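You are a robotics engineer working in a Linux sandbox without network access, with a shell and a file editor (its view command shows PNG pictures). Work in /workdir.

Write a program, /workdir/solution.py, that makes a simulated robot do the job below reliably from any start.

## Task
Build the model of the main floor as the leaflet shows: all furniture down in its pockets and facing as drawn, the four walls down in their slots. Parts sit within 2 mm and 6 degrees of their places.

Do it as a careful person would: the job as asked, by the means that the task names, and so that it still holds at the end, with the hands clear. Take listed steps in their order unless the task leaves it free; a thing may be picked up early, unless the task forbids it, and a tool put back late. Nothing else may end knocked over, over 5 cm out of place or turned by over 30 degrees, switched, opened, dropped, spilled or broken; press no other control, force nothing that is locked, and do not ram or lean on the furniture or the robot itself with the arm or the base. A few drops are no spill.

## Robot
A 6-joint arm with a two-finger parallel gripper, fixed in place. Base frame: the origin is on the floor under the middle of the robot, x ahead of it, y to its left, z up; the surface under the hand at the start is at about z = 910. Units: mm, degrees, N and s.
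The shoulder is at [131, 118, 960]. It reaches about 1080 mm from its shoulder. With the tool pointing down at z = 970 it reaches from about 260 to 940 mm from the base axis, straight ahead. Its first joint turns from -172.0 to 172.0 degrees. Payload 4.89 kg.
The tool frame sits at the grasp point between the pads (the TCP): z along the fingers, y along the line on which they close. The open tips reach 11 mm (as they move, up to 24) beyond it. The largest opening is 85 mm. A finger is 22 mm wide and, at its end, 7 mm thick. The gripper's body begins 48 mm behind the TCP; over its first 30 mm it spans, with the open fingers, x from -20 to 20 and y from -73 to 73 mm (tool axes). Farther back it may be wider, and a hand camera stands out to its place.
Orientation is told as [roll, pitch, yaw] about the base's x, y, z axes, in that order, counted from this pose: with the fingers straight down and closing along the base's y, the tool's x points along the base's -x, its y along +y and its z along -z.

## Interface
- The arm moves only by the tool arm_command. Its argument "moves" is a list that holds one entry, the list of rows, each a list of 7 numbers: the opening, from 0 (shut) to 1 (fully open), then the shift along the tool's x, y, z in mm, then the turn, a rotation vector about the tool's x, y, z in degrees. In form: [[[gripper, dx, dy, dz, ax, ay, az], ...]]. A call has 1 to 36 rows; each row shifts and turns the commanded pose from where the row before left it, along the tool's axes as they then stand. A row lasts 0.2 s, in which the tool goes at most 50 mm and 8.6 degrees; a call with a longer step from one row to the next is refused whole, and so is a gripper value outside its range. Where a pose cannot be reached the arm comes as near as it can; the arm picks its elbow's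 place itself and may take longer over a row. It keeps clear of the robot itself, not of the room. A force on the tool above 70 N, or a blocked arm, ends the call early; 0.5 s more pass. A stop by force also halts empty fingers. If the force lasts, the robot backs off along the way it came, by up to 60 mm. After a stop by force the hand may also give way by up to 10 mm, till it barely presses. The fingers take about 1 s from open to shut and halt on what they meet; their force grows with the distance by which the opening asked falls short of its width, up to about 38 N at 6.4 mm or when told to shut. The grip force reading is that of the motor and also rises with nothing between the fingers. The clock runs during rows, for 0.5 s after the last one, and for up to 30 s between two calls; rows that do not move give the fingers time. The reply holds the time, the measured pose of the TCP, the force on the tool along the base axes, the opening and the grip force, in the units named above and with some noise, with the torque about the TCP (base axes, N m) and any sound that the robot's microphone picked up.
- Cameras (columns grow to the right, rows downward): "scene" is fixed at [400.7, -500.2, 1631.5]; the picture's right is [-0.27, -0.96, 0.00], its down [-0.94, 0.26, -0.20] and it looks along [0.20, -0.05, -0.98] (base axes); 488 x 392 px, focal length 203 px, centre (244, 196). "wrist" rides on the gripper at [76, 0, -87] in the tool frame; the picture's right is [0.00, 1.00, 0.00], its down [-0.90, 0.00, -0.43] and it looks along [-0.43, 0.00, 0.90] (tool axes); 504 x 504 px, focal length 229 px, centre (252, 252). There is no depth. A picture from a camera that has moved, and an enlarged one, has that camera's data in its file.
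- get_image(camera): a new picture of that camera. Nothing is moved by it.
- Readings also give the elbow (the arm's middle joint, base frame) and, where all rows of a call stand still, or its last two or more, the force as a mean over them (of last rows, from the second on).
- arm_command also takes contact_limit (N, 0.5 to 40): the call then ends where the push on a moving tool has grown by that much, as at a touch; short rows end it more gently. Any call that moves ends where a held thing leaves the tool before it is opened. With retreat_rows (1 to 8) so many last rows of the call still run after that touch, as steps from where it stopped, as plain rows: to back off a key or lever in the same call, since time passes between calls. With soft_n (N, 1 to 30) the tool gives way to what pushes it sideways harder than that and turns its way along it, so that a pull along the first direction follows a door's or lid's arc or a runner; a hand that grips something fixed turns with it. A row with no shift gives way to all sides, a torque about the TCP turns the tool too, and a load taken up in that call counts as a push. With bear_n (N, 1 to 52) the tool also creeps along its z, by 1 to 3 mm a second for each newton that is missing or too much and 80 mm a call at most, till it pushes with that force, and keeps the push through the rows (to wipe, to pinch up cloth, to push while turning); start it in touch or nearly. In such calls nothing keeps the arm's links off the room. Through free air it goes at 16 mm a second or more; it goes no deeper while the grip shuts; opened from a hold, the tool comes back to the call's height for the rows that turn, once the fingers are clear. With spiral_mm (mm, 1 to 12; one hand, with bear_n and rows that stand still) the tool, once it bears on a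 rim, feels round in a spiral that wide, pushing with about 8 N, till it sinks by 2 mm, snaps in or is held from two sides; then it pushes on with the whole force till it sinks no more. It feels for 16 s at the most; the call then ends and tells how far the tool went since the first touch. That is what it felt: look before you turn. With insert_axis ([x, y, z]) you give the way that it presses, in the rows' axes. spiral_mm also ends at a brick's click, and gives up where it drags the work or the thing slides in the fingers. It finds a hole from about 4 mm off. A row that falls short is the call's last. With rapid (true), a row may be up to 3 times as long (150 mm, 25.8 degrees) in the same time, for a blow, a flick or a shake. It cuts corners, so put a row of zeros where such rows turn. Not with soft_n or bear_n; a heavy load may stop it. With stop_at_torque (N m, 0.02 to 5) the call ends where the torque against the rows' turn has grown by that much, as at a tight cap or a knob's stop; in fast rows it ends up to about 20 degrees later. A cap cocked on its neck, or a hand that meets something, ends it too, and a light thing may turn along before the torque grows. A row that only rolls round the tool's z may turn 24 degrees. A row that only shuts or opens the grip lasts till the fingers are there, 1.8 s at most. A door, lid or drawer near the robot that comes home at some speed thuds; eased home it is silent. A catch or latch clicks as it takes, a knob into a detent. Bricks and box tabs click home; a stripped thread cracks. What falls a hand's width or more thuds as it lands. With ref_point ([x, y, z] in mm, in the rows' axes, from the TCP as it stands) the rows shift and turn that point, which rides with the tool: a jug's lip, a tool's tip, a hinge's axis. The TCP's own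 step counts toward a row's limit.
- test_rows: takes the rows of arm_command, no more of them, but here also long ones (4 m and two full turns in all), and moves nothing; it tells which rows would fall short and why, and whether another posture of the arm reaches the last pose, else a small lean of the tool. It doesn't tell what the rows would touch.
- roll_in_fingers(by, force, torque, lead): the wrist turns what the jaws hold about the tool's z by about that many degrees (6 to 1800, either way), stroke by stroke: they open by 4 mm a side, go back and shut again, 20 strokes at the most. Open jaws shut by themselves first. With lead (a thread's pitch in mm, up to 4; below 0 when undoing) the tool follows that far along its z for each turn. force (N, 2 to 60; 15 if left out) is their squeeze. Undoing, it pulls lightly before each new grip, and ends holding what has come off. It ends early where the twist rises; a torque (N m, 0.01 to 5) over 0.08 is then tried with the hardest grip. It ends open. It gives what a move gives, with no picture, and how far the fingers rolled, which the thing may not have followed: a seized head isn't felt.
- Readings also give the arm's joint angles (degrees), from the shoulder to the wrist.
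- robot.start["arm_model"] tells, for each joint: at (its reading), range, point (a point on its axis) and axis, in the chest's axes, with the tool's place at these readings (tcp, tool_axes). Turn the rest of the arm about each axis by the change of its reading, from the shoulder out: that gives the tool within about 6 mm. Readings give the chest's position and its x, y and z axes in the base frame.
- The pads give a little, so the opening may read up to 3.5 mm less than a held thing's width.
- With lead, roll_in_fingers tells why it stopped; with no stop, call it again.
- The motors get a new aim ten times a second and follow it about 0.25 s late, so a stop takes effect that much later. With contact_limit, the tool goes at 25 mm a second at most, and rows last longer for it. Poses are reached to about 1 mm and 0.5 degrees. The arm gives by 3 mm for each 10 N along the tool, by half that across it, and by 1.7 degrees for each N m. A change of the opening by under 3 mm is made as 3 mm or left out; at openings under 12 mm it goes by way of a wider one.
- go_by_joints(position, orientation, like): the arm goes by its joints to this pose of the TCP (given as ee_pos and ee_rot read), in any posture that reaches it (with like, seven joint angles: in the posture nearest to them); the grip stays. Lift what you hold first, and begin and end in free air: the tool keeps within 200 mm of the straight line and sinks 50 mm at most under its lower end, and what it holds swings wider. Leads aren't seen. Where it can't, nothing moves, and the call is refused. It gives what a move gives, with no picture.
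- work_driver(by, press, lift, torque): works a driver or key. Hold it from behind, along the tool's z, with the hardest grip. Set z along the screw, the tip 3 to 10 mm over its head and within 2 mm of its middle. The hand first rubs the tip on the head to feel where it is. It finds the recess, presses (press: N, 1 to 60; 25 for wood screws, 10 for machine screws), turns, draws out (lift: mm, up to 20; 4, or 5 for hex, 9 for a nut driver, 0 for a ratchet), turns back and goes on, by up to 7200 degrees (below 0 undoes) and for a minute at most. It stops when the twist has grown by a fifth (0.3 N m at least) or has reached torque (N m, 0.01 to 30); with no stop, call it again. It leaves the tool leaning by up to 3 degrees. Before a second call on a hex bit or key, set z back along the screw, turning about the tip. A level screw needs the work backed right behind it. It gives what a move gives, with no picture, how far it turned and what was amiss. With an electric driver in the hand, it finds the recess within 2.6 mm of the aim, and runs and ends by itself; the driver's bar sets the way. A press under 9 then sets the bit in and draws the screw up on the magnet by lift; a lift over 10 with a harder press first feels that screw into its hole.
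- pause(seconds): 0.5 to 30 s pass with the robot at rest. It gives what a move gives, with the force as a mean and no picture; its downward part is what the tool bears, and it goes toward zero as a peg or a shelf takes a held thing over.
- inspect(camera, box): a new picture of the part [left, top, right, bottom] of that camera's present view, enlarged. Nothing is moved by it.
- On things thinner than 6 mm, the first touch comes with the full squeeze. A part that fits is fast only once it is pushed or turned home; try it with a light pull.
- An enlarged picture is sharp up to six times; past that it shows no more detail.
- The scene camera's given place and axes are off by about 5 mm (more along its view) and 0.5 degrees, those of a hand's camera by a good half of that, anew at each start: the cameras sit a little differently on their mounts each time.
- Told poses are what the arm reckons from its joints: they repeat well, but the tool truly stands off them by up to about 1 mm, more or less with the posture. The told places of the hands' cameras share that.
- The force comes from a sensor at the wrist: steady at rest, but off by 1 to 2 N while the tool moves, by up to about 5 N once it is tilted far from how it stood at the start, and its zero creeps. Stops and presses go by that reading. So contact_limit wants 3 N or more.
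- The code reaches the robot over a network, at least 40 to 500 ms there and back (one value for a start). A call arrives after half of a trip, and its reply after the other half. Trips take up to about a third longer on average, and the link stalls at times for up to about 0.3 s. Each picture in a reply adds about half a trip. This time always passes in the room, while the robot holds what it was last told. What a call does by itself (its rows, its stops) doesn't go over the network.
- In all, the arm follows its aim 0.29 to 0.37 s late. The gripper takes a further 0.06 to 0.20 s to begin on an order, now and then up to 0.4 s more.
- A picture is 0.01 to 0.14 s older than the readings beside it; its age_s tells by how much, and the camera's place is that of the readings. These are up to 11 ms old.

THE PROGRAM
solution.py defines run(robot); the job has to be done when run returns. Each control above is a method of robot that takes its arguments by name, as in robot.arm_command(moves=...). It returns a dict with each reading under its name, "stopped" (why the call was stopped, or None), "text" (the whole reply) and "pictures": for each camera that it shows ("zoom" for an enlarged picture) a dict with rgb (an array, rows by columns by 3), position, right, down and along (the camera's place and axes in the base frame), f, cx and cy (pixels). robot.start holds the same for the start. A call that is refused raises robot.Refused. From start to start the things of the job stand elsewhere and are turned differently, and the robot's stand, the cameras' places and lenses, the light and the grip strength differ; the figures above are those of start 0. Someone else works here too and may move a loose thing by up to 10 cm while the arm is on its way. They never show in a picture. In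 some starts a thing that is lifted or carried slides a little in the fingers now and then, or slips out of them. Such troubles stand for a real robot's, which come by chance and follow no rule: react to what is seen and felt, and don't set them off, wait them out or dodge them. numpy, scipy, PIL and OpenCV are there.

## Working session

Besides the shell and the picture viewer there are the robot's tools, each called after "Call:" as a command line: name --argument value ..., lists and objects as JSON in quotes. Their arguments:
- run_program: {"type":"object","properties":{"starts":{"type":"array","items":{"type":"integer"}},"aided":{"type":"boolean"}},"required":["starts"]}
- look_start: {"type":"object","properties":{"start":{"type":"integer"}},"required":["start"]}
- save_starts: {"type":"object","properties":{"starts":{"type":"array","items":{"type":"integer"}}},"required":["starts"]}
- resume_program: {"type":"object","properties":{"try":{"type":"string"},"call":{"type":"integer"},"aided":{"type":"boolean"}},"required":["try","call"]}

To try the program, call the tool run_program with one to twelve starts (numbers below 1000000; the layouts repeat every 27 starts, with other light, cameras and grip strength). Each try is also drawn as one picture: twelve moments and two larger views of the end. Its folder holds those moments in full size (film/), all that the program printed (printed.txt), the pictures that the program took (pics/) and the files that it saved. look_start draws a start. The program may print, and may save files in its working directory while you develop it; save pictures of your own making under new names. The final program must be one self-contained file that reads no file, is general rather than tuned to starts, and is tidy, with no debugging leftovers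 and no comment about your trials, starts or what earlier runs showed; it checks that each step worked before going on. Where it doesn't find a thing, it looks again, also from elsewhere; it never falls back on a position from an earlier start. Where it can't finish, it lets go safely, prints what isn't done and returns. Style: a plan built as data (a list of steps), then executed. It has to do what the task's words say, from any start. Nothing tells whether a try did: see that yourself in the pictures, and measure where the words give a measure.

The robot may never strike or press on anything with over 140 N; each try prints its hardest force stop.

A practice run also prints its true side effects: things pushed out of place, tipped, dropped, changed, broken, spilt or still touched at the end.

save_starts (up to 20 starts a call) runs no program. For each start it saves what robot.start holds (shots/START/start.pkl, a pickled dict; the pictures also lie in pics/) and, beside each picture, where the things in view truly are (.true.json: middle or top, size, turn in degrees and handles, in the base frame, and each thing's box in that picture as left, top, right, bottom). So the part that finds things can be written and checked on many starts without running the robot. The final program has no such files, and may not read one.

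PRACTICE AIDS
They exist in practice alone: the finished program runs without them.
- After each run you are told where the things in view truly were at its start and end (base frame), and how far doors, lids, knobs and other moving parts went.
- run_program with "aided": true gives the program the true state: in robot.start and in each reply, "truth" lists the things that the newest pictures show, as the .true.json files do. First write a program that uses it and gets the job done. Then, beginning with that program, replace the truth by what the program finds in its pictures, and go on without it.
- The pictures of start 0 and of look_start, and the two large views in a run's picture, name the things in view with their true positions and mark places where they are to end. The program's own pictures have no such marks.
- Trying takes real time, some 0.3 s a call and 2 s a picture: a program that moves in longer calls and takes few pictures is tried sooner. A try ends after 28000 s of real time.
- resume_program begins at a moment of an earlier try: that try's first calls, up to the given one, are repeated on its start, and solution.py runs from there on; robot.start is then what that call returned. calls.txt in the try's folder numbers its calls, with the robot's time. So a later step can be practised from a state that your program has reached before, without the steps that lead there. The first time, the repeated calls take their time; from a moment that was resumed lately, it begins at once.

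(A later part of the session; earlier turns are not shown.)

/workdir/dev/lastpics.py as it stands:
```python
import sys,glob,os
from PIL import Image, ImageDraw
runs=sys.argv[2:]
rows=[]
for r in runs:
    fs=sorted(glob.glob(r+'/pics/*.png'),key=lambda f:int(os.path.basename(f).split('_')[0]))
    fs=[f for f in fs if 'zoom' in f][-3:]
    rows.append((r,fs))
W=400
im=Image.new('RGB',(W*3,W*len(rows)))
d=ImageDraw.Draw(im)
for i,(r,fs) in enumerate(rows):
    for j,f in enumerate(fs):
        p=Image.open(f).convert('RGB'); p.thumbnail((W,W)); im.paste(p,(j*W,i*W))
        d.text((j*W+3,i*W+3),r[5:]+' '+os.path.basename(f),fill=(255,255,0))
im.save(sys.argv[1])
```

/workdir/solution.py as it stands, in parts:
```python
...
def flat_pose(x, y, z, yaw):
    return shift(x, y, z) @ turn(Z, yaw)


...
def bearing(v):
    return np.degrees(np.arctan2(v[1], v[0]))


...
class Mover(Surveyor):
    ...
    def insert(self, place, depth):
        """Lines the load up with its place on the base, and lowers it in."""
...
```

View /tmp/a.png

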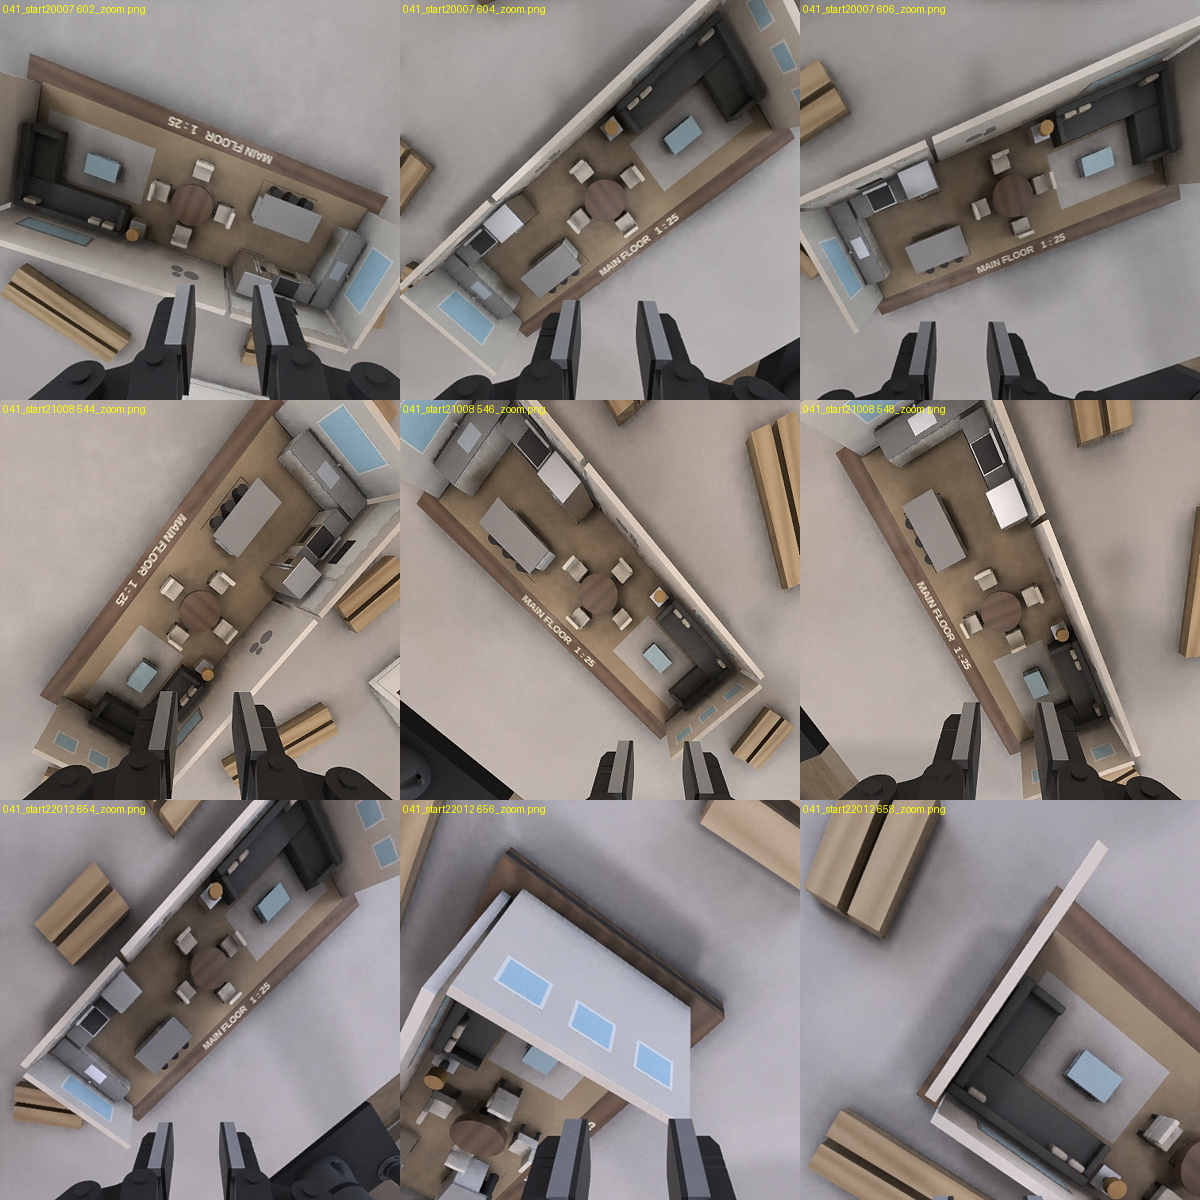

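View /tmp/b.png

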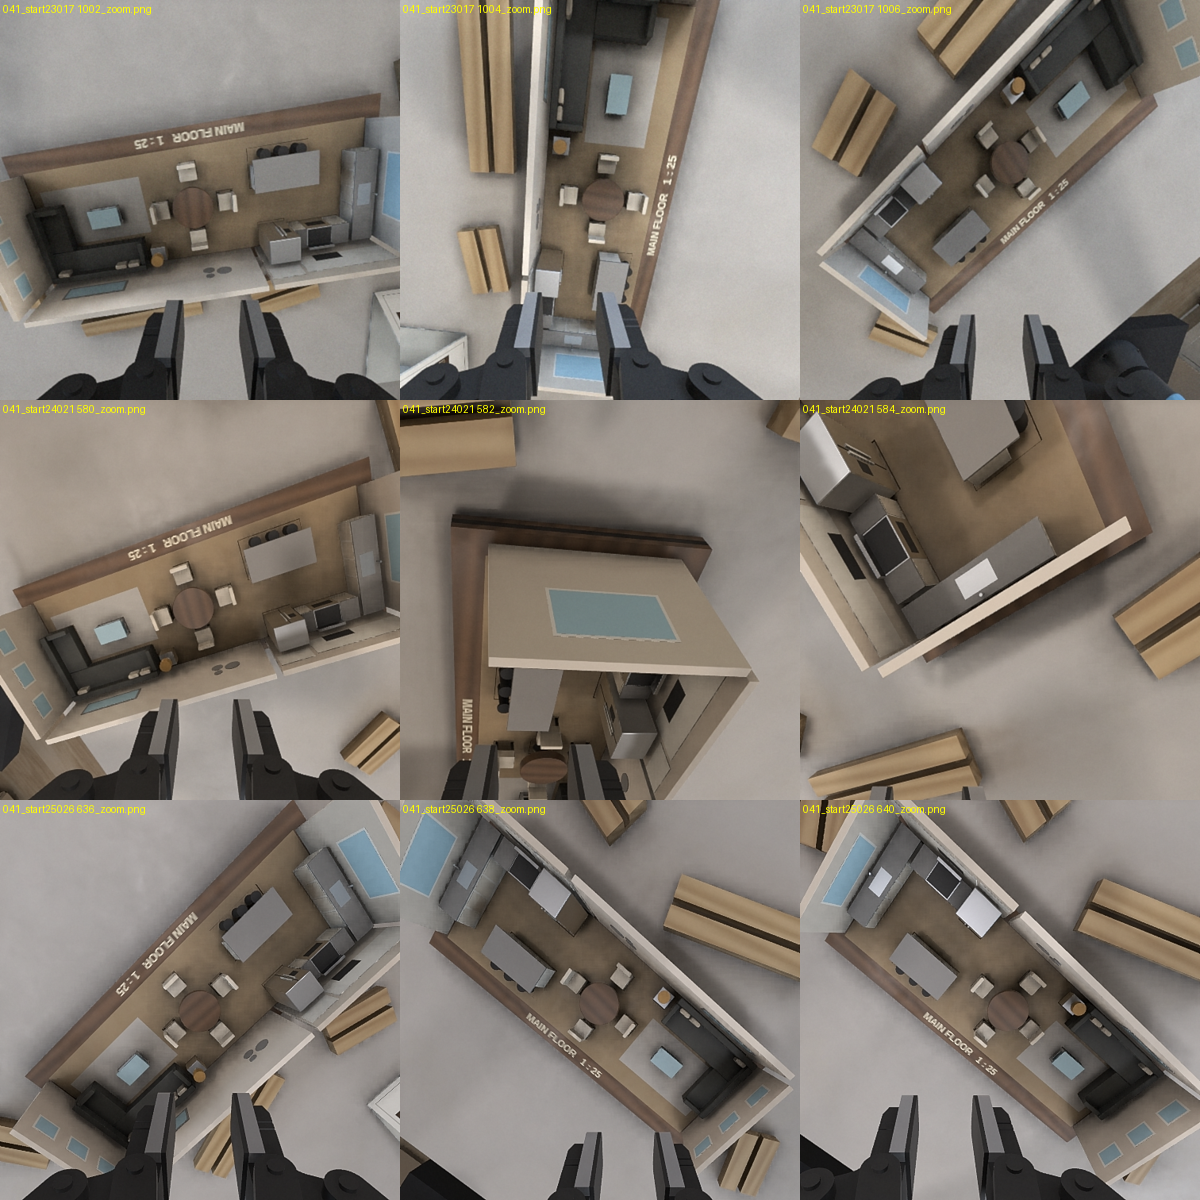

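Call:
run_program --starts '[26031,27036,28041,29058,30061,31076]'

```text
start 26031: the program ran to its end; ended at 1410 s after 516 calls; force stops 0; side effects: none; picture: runs/042_start26031/film.png
truly, at the start (base frame, mm): model base middle [535.0, -25.0, 920.0], turned -124.0 degrees; model sink counter middle [655.0, 466.0, 935.0], turned -121.0 degrees; model range middle [404.0, 410.0, 935.0], turned -13.0 degrees; model fridge middle [954.0, -354.0, 947.0], turned 82.0 degrees; model island middle [788.0, 366.0, 931.0], turned 117.0 degrees; model dining table middle [676.0, 366.0, 928.0], turned -120.0 degrees; model chair middle [680.0, -435.0, 931.0], turned -159.0 degrees; model chair middle [511.0, 345.0, 931.0], turned -137.0 degrees; model chair middle [425.0, 294.0, 931.0], turned -26.0 degrees; model sofa middle [773.0, -374.0, 929.0], turned 2.0 degrees; model coffee table middle [598.0, -426.0, 921.0], turned -55.0 degrees; model lamp table middle [658.0, -516.0, 933.0], turned -86.0 degrees; model mirror wall middle [793.0, -128.0, 977.0], turned -93.0 degrees; model cupboard wall middle [802.0, 85.0, 977.0], turned -83.0 degrees; model wide window wall middle [700.0, 264.0, 977.0], turned 18.0 degrees; model three window wall middle [588.0, -334.0, 977.0], turned 23.0 degrees
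truly, at the end (base frame, mm): model base middle [535.0, -25.0, 920.0], turned -124.0 degrees; model sink counter middle [656.0, 120.0, 949.0], turned -34.0 degrees; model range middle [661.0, 59.0, 949.0], turned -125.0 degrees; model fridge middle [629.0, 16.0, 961.0], turned -124.0 degrees; model island middle [568.0, 75.0, 945.0], turned -124.0 degrees; model dining table middle [532.0, -32.0, 942.0], turned -124.0 degrees; model chair middle [509.0, -66.0, 945.0], turned 146.0 degrees; model chair middle [565.0, -54.0, 945.0], turned -124.0 degrees; model chair middle [498.0, -10.0, 945.0], turned 56.0 degrees; model chair middle [555.0, 1.0, 945.0], turned -34.0 degrees; model sofa middle [476.0, -153.0, 943.0], turned -124.0 degrees; model coffee table middle [468.0, -122.0, 935.0], turned -124.0 degrees; model lamp table middle [546.0, -107.0, 947.0], turned -35.0 degrees; model mirror wall middle [557.0, -126.0, 979.0], turned -124.0 degrees; model cupboard wall middle [672.0, 42.0, 979.0], turned -124.0 degrees; model wide window wall middle [653.0, 144.0, 979.0], turned -34.0 degrees
island: it is not where it was

start 27036: the program ran to its end; ended at 1562 s after 559 calls; force stops 0; side effects: none; picture: runs/042_start27036/film.png
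truly, at the start (base frame, mm): model base middle [612.0, -29.0, 920.0], turned -89.0 degrees; model sink counter middle [679.0, 470.0, 935.0], turned 21.0 degrees; model range middle [464.0, 84.0, 935.0], turned 114.0 degrees; model fridge middle [537.0, -423.0, 947.0], turned -55.0 degrees; model island middle [546.0, 417.0, 931.0], turned 16.0 degrees; model dining table middle [705.0, 312.0, 928.0], turned -171.0 degrees; model chair middle [427.0, -283.0, 931.0], turned 49.0 degrees; model chair middle [744.0, -371.0, 931.0], turned -28.0 degrees; model chair middle [772.0, 106.0, 931.0], turned 5.0 degrees; model sofa middle [928.0, -338.0, 929.0], turned 103.0 degrees; model coffee table middle [809.0, -408.0, 921.0], turned -61.0 degrees; model lamp table middle [476.0, -343.0, 933.0], turned -26.0 degrees; model mirror wall middle [853.0, -95.0, 977.0], turned -68.0 degrees; model cupboard wall middle [845.0, 115.0, 977.0], turned -93.0 degrees; model wide window wall middle [511.0, 254.0, 977.0], turned -1.0 degrees; model three window wall middle [715.0, -298.0, 977.0], turned -2.0 degrees
truly, at the end (base frame, mm): model base middle [611.0, -29.0, 920.0], turned -89.0 degrees; model sink counter middle [625.0, 160.0, 949.0], turned 1.0 degrees; model range middle [665.0, 112.0, 949.0], turned -89.0 degrees; model fridge middle [663.0, 59.0, 961.0], turned -89.0 degrees; model island middle [580.0, 70.0, 945.0], turned -89.0 degrees; model dining table middle [612.0, -37.0, 942.0], turned 93.0 degrees; model chair middle [612.0, 3.0, 945.0], turned 2.0 degrees; model chair middle [613.0, -77.0, 945.0], turned -178.0 degrees; model chair middle [572.0, -37.0, 945.0], turned 91.0 degrees; model chair middle [652.0, -36.0, 945.0], turned -89.0 degrees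; model sofa middle [638.0, -167.0, 943.0], turned -88.0 degrees; model coffee table middle [613.0, -147.0, 935.0], turned -89.0 degrees; model lamp table middle [667.0, -90.0, 947.0], turned 2.0 degrees; model mirror wall middle [688.0, -98.0, 979.0], turned -89.0 degrees; model cupboard wall middle [683.0, 105.0, 979.0], turned -89.0 degrees; model wide window wall middle [610.0, 177.0, 979.0], turned 1.0 degrees
dining table: it slipped out of the fingers

start 28041: the program ran to its end; ended at 1834 s after 576 calls; force stops 0; side effects: none; picture: runs/042_start28041/film.png
truly, at the start (base frame, mm): model base middle [694.0, -32.0, 920.0], turned -92.0 degrees; model sink counter middle [586.0, 403.0, 935.0], turned 168.0 degrees; model range middle [735.0, 358.0, 935.0], turned -21.0 degrees; model fridge middle [782.0, -378.0, 947.0], turned 36.0 degrees; model island middle [837.0, 335.0, 931.0], turned -55.0 degrees; model dining table middle [456.0, 200.0, 928.0], turned -151.0 degrees; model chair middle [783.0, -494.0, 931.0], turned 69.0 degrees; model chair middle [599.0, -341.0, 931.0], turned 107.0 degrees; model chair middle [819.0, 421.0, 931.0], turned -84.0 degrees; model chair middle [942.0, -28.0, 931.0], turned -53.0 degrees; model sofa middle [1083.0, -211.0, 929.0], turned 128.0 degrees; model coffee table middle [498.0, -121.0, 921.0], turned -24.0 degrees; model lamp table middle [533.0, -22.0, 933.0], turned -174.0 degrees; model mirror wall middle [839.0, -152.0, 977.0], turned -91.0 degrees; model cupboard wall middle [844.0, 116.0, 977.0], turned -78.0 degrees; model wide window wall middle [666.0, 246.0, 977.0], turned 2.0 degrees
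truly, at the end (base frame, mm): model base middle [694.0, -32.0, 920.0], turned -92.0 degrees; model sink counter middle [720.0, 155.0, 949.0], turned -2.0 degrees; model range middle [757.0, 106.0, 949.0], turned -92.0 degrees; model fridge middle [752.0, 53.0, 961.0], turned -92.0 degrees; model island middle [669.0, 69.0, 945.0], turned -92.0 degrees; model dining table middle [695.0, -40.0, 942.0], turned 177.0 degrees; model chair middle [694.0, -80.0, 945.0], turned 177.0 degrees; model chair middle [697.0, 0.0, 945.0], turned -2.0 degrees; model chair middle [655.0, -39.0, 945.0], turned 88.0 degrees; model chair middle [735.0, -41.0, 945.0], turned -92.0 degrees; model sofa middle [712.0, -171.0, 943.0], turned -92.0 degrees; model coffee table middle [689.0, -149.0, 935.0], turned -92.0 degrees; model lamp table middle [747.0, -96.0, 947.0], turned -93.0 degrees; model mirror wall middle [767.0, -106.0, 979.0], turned -92.0 degrees; model cupboard wall middle [775.0, 98.0, 979.0], turned -92.0 degrees; model wide window wall middle [705.0, 174.0, 979.0], turned -2.0 degrees
fridge: it slipped out of the fingers
sofa: it slipped out of the fingers

start 29058: the program ran to its end; ended at 1733 s after 604 calls; force stops 0; side effects: none; picture: runs/042_start29058/film.png
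truly, at the start (base frame, mm): model base middle [600.0, -30.0, 920.0], turned -92.0 degrees; model sink counter middle [633.0, 399.0, 935.0], turned 167.0 degrees; model range middle [427.0, 401.0, 935.0], turned -153.0 degrees; model fridge middle [847.0, -363.0, 947.0], turned 111.0 degrees; model island middle [732.0, 245.0, 931.0], turned -147.0 degrees; model dining table middle [739.0, 398.0, 928.0], turned -148.0 degrees; model chair middle [563.0, -363.0, 931.0], turned -94.0 degrees; model chair middle [393.0, -168.0, 931.0], turned -7.0 degrees; model chair middle [736.0, 43.0, 931.0], turned -109.0 degrees; model sofa middle [611.0, -535.0, 929.0], turned 51.0 degrees; model coffee table middle [827.0, -293.0, 921.0], turned -97.0 degrees; model lamp table middle [743.0, -324.0, 933.0], turned 40.0 degrees; model mirror wall middle [806.0, -135.0, 977.0], turned -67.0 degrees; model cupboard wall middle [824.0, 56.0, 977.0], turned -128.0 degrees; model wide window wall middle [536.0, 265.0, 977.0], turned -15.0 degrees; model three window wall middle [634.0, -299.0, 977.0], turned -6.0 degrees
truly, at the end (base frame, mm): model base middle [600.0, -30.0, 920.0], turned -92.0 degrees; model sink counter middle [624.0, 158.0, 949.0], turned -2.0 degrees; model range middle [662.0, 109.0, 949.0], turned -92.0 degrees; model fridge middle [657.0, 55.0, 961.0], turned -92.0 degrees; model island middle [575.0, 71.0, 945.0], turned -92.0 degrees; model dining table middle [601.0, -38.0, 942.0], turned 179.0 degrees; model chair middle [603.0, 2.0, 945.0], turned -2.0 degrees; model chair middle [642.0, -39.0, 945.0], turned -92.0 degrees; model chair middle [561.0, -37.0, 945.0], turned 88.0 degrees; model chair middle [600.0, -78.0, 945.0], turned 178.0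 degrees; model sofa middle [619.0, -170.0, 943.0], turned -92.0 degrees; model coffee table middle [596.0, -148.0, 935.0], turned -92.0 degrees; model lamp table middle [654.0, -94.0, 947.0], turned 88.0 degrees; model mirror wall middle [673.0, -103.0, 979.0], turned -92.0 degrees; model cupboard wall middle [680.0, 100.0, 979.0], turned -92.0 degrees; model wide window wall middle [610.0, 176.0, 979.0], turned -2.0 degrees
chair: it slipped out of the fingers
wide window wall: it slipped out of the fingers

start 30061: the program ran to its end; ended at 1508 s after 518 calls; force stops 0; side effects: none; picture: runs/042_start30061/film.png
truly, at the start (base frame, mm): model base middle [690.0, -80.0, 920.0], turned -89.0 degrees; model sink counter middle [694.0, 387.0, 935.0], turned 119.0 degrees; model range middle [590.0, 298.0, 935.0], turned 20.0 degrees; model fridge middle [498.0, -193.0, 947.0], turned -140.0 degrees; model island middle [872.0, 295.0, 931.0], turned -91.0 degrees; model dining table middle [563.0, 186.0, 928.0], turned 91.0 degrees; model chair middle [806.0, 352.0, 931.0], turned -105.0 degrees; model chair middle [762.0, 278.0, 931.0], turned 96.0 degrees; model mirror wall middle [859.0, -191.0, 977.0], turned -87.0 degrees; model cupboard wall middle [950.0, -35.0, 977.0], turned -108.0 degrees; model wide window wall middle [738.0, 196.0, 977.0], turned -8.0 degrees; model three window wall middle [745.0, -349.0, 977.0], turned 10.0 degrees; wall rest middle [738.0, 196.0, 920.0], turned -8.0 degrees
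truly, at the end (base frame, mm): model base middle [689.0, -80.0, 920.0], turned -89.0 degrees; model sink counter middle [706.0, 108.0, 949.0], turned 1.0 degrees; model range middle [745.0, 61.0, 949.0], turned -89.0 degrees; model fridge middle [742.0, 8.0, 961.0], turned -89.0 degrees; model island middle [660.0, 20.0, 945.0], turned -89.0 degrees; model dining table middle [691.0, -88.0, 942.0], turned 91.0 degrees; model chair middle [691.0, -128.0, 945.0], turned -179.0 degrees; model chair middle [731.0, -87.0, 945.0], turned -89.0 degrees; model chair middle [651.0, -88.0, 945.0], turned 91.0 degrees; model chair middle [690.0, -47.0, 945.0], turned 1.0 degrees; model sofa middle [714.0, -218.0, 943.0], turned -89.0 degrees; model coffee table middle [690.0, -197.0, 935.0], turned 91.0 degrees; model lamp table middle [745.0, -141.0, 947.0], turned -180.0 degrees; model mirror wall middle [765.0, -149.0, 979.0], turned -89.0 degrees; model cupboard wall middle [763.0, 53.0, 979.0], turned -89.0 degrees; model wide window wall middle [690.0, 126.0, 979.0], turned 1.0 degrees
truly, parts that move: middle island unit drawer slides from 0 (shut) to 475 (open) mm: 0 at the start, 0 to 0 on the way, 0 at the end; far island unit drawer slides from 0 (shut) to 475 (open) mm: 0 at the start, 0 to 0 on the way, 0 at the end; near island unit drawer slides from 0 (shut) to 475 (open) mm: 0 at the start, 0 to 0 on the way, 0 at the end

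start 31076: the program ran to its end; ended at 1403 s after 495 calls; force stops 0; side effects: none; picture: runs/042_start31076/film.png
truly, at the start (base frame, mm): model base middle [560.0, -88.0, 920.0], turned -169.0 degrees; model sink counter middle [649.0, 297.0, 935.0], turned 76.0 degrees; model range middle [577.0, 184.0, 935.0], turned 112.0 degrees; model fridge middle [550.0, -283.0, 947.0], turned -54.0 degrees; model island middle [758.0, 302.0, 931.0], turned 4.0 degrees; model dining table middle [881.0, 380.0, 928.0], turned 157.0 degrees; model chair middle [642.0, -273.0, 931.0], turned -154.0 degrees; model chair middle [796.0, 387.0, 931.0], turned 151.0 degrees; model chair middle [702.0, 432.0, 931.0], turned 6.0 degrees; model sofa middle [887.0, -438.0, 929.0], turned 157.0 degrees; model coffee table middle [749.0, -406.0, 921.0], turned -67.0 degrees; model lamp table middle [835.0, -317.0, 933.0], turned -23.0 degrees; model mirror wall middle [918.0, -87.0, 977.0], turned -114.0 degrees; model cupboard wall middle [847.0, 179.0, 977.0], turned -73.0 degrees; model wide window wall middle [686.0, 171.0, 977.0], turned 36.0 degrees; model three window wall middle [756.0, -284.0, 977.0], turned -2.0 degrees
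truly, at the end (base frame, mm): model base middle [560.0, -88.0, 920.0], turned -169.0 degrees; model sink counter middle [748.0, -70.0, 949.0], turned -79.0 degrees; model range middle [708.0, -118.0, 949.0], turned -169.0 degrees; model fridge middle [656.0, -125.0, 961.0], turned -170.0 degrees; model island middle [652.0, -41.0, 945.0], turned -169.0 degrees; model dining table middle [552.0, -90.0, 942.0], turned 101.0 degrees; model chair middle [560.0, -130.0, 945.0], turned -169.0 degrees; model chair middle [592.0, -83.0, 945.0], turned -79.0 degrees; model chair middle [513.0, -98.0, 945.0], turned 101.0 degrees; model chair middle [545.0, -52.0, 945.0], turned 11.0 degrees; model sofa middle [428.0, -137.0, 943.0], turned -169.0 degrees; model coffee table middle [444.0, -110.0, 935.0], turned 11.0 degrees; model lamp table middle [510.0, -154.0, 947.0], turned 11.0 degrees; model mirror wall middle [505.0, -175.0, 979.0], turned -169.0 degrees; model cupboard wall middle [704.0, -137.0, 979.0], turned -169.0 degrees; model wide window wall middle [763.0, -52.0, 979.0], turned -79.0 degrees
```

```bash
cd /workdir; python3 dev/lastpics.py /tmp/a.png runs/042_start26031 runs/042_start27036 runs/042_start28041; python3 dev/lastpics.py /tmp/b.png runs/042_start29058 runs/042_start30061 runs/042_start31076
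cat > /tmp/chk.py <<'F'
import numpy as np,sys
sys.path.insert(0,'/workdir');sys.dont_write_bytecode=True
import solution as S
from scipy.optimize import least_squares
# base; sink range fridge island dining chair*4 sofa coffee lamp mirror cupboard wide  (x y yaw)
D={20007:"561 -380 -136;708 -262 -45;701 -323 -136;661 -358 -136;612 -289 -136;556 -386 134;527 -358 44;527 -414 134;584 -415 -135;584 -359 -46;478 -494 -135;476 -462 44;555 -462 44;563 -483 -136;708 -341 -135;710 -238 -46",
21008:"646 -56 -88;657 133 2;698 86 -88;696 33 -88;613 42 -88;647 -64 -178;649 -104 -178;607 -66 92;646 -24 2;687 -63 -88;674 -194 -88;649 -174 -88;703 -115 2;724 -124 -88;716 79 -88;641 150 2",
22012:"689 -60 -88;701 129 2;742 82 -88;741 29 -89;657 39 -88;690 -67 -88;651 -69 92;691 -108 -178;730 -66 -88;689 -28 2;716 -198 -88;691 -178 -88;746 -120 -88;766 -128 -88;760 75 -88;686 147 2",
23017:"532 363 -47;416 512 43;478 504 -47;512 463 -47;442 416 -47;538 357 -137;567 384 -47;565 328 -137;511 387 43;509 330 133;644 277 -47;612 276 133;614 355 43;636 362 -47;497 510 -47;393 515 43",
24021:"428 303 -140;584 410 -50;573 349 -140;530 317 -140;487 390 -141;423 298 129;448 267 -140;397 328 40;392 272 130;453 323 -50;336 197 -140;336 228 -141;415 221 -140;421 200 -140;578 330 -140;589 433 -50",
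25026:"749 -4 -90;767 183 -1;806 135 -90;804 83 -90;720 95 -90;750 -13 -91;790 -13 -90;750 -52 180;710 -13 89;750 28 0;771 -143 -90;747 -122 -89;804 -67 0;824 -76 -90;824 128 -90;753 202 0",
26031:"535 -25 -124;656 120 -34;661 59 -125;629 16 -124;568 75 -124;532 -32 -124;509 -66 146;565 -54 -124;498 -10 56;555 1 -34;476 -153 -124;468 -122 -124;546 -107 -35;557 -126 -124;672 42 -124;653 144 -34",
27036:"611 -29 -89;625 160 1;665 112 -89;663 59 -89;580 70 -89;612 -37 93;612 3 2;613 -77 -178;572 -37 91;652 -36 -89;638 -167 -88;613 -147 -89;667 -90 2;688 -98 -89;683 105 -89;610 177 1",
28041:"694 -32 -92;720 155 -2;757 106 -92;752 53 -92;669 69 -92;695 -40 177;694 -80 177;697 0 -2;655 -39 88;735 -41 -92;712 -171 -92;689 -149 -92;747 -96 -93;767 -106 -92;775 98 -92;705 174 -2",
29058:"600 -30 -92;624 158 -2;662 109 -92;657 55 -92;575 71 -92;601 -38 179;603 2 -2;642 -39 -92;561 -37 88;600 -78 178;619 -170 -92;596 -148 -92;654 -94 88;673 -103 -92;680 100 -92;610 176 -2",
30061:"689 -80 -89;706 108 1;745 61 -89;742 8 -89;660 20 -89;691 -88 91;691 -128 -179;731 -87 -89;651 -88 91;690 -47 1;714 -218 -89;690 -197 91;745 -141 -180;765 -149 -89;763 53 -89;690 126 1",
31076:"560 -88 -169;748 -70 -79;708 -118 -169;656 -125 -170;652 -41 -169;552 -90 101;560 -130 -169;592 -83 -79;513 -98 101;545 -52 11;428 -137 -169;444 -110 11;510 -154 11;505 -175 -169;704 -137 -169;763 -52 -79"}
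K=[S.SINK,S.RANGE,S.FRIDGE,S.ISLAND,S.DINING]+[S.CHAIR]*4+[S.SOFA,S.COFFEE,S.LAMP,S.MIRROR_WALL,S.CUPBOARD_WALL,S.WIDE_WALL]
for s,t in D.items():
    a=np.array([r.split() for r in t.split(';')],float)
    def res(p,ang=False):
        B=S.flat_pose(p[0],p[1],0,p[2]);o=[]
        for k,(x,y,w) in zip(K,a[1:]):
            P=min((B@st.place for st in S.PLAN if st.kind is k),key=lambda P:np.hypot(P[0,3]-x,P[1,3]-y))
            o.append(min(abs((w-S.bearing(P[:,0])-z+180)%360-180) for z in k.same) if ang else (P[0,3]-x,P[1,3]-y))
        return np.array(o)
    p=least_squares(lambda p:res(p).ravel(),a[0],bounds=(a[0]-.5,a[0]+.5)).x
    print(s,'worst offset %.1f mm, worst turn %.1f deg'%(np.linalg.norm(res(p),axis=1).max(),res(p,True).max()))
F
python3 /tmp/chk.py; md5sum solution.py dev/solution_041.py; cat runs/04[12]*/printed.txt
```

```text
20007 worst offset 0.9 mm, worst turn 0.6 deg
21008 worst offset 0.9 mm, worst turn 0.2 deg
22012 worst offset 0.8 mm, worst turn 0.7 deg
23017 worst offset 0.8 mm, worst turn 0.1 deg
24021 worst offset 1.1 mm, worst turn 0.7 deg
25026 worst offset 1.0 mm, worst turn 1.2 deg
26031 worst offset 1.0 mm, worst turn 0.8 deg
27036 worst offset 0.8 mm, worst turn 1.7 deg
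28041 worst offset 0.9 mm, worst turn 0.8 deg
29058 worst offset 0.8 mm, worst turn 0.8 deg
30061 worst offset 0.8 mm, worst turn 0.6 deg
31076 worst offset 0.8 mm, worst turn 0.9 deg
4ae8b5d14774c7827350cb21c7460ff4  solution.py
4ae8b5d14774c7827350cb21c7460ff4  dev/solution_041.py
island: it slipped out of the fingers
fridge: it slipped out of the fingers
sink counter: it slipped out of the fingers
dining table: it did not go in
island: it is not where it was
dining table: it slipped out of the fingers
fridge: it slipped out of the fingers
sofa: it slipped out of the fingers
chair: it slipped out of the fingers
wide window wall: it slipped out of the fingers
```

View /tmp/a.png

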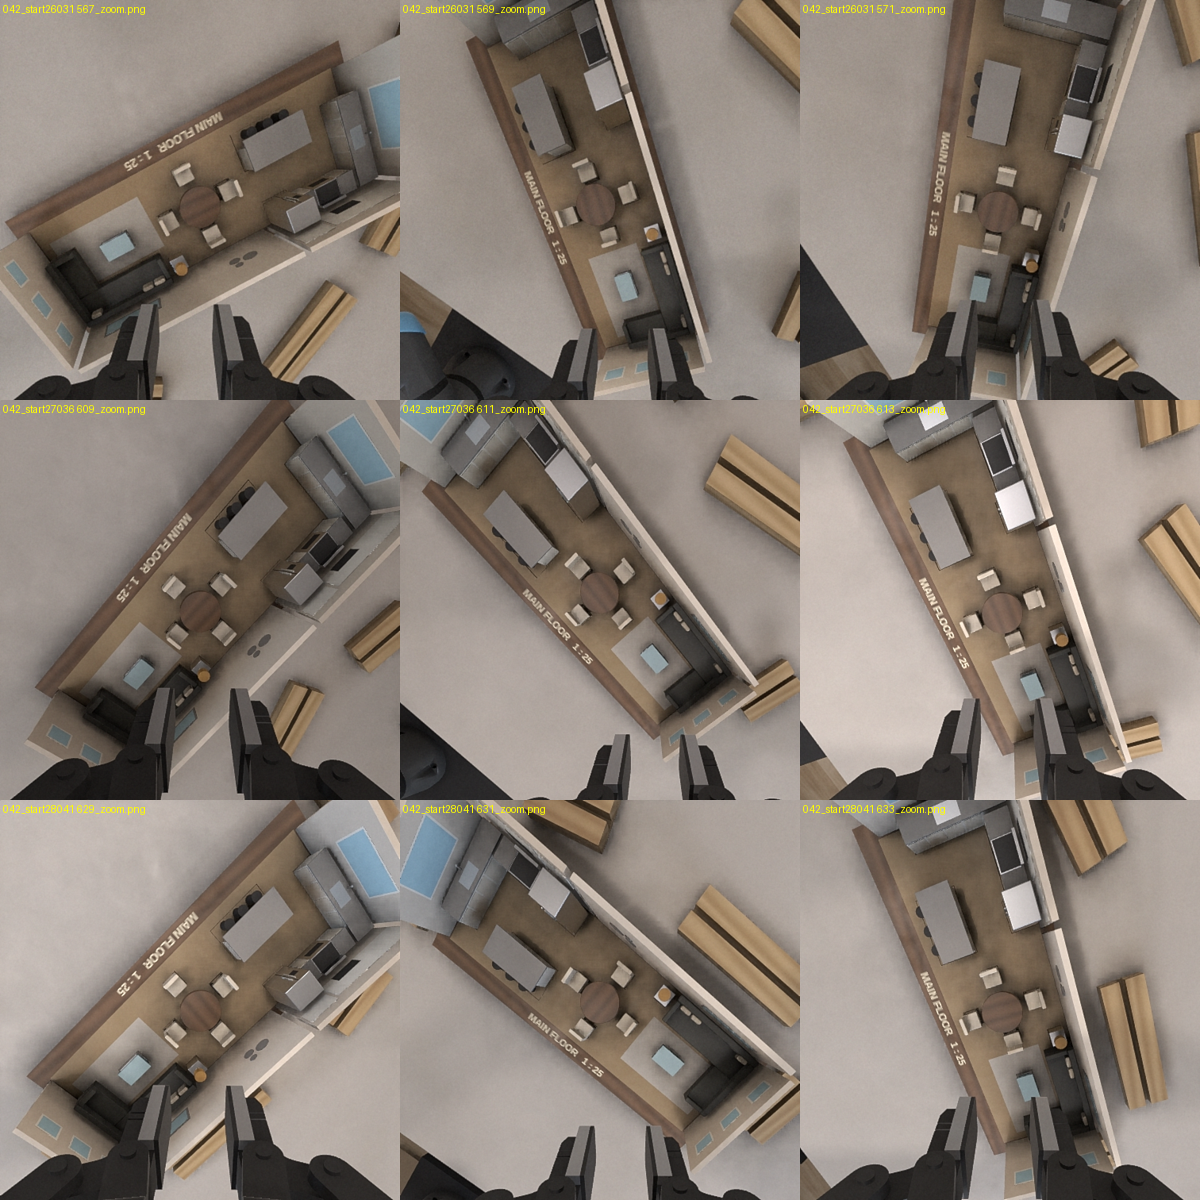

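View /tmp/b.png

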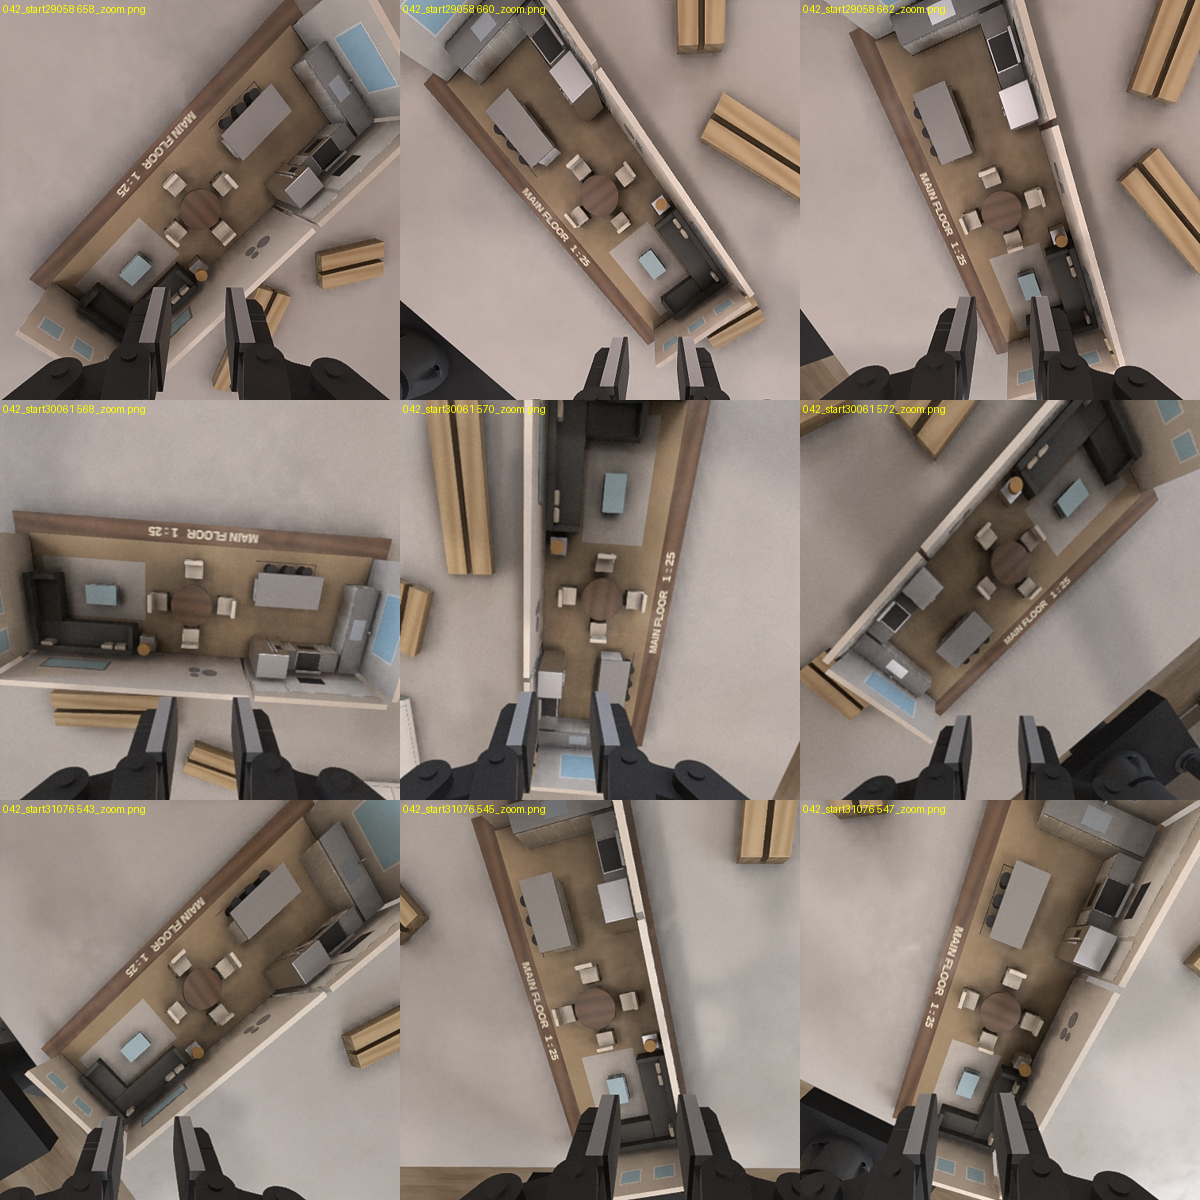

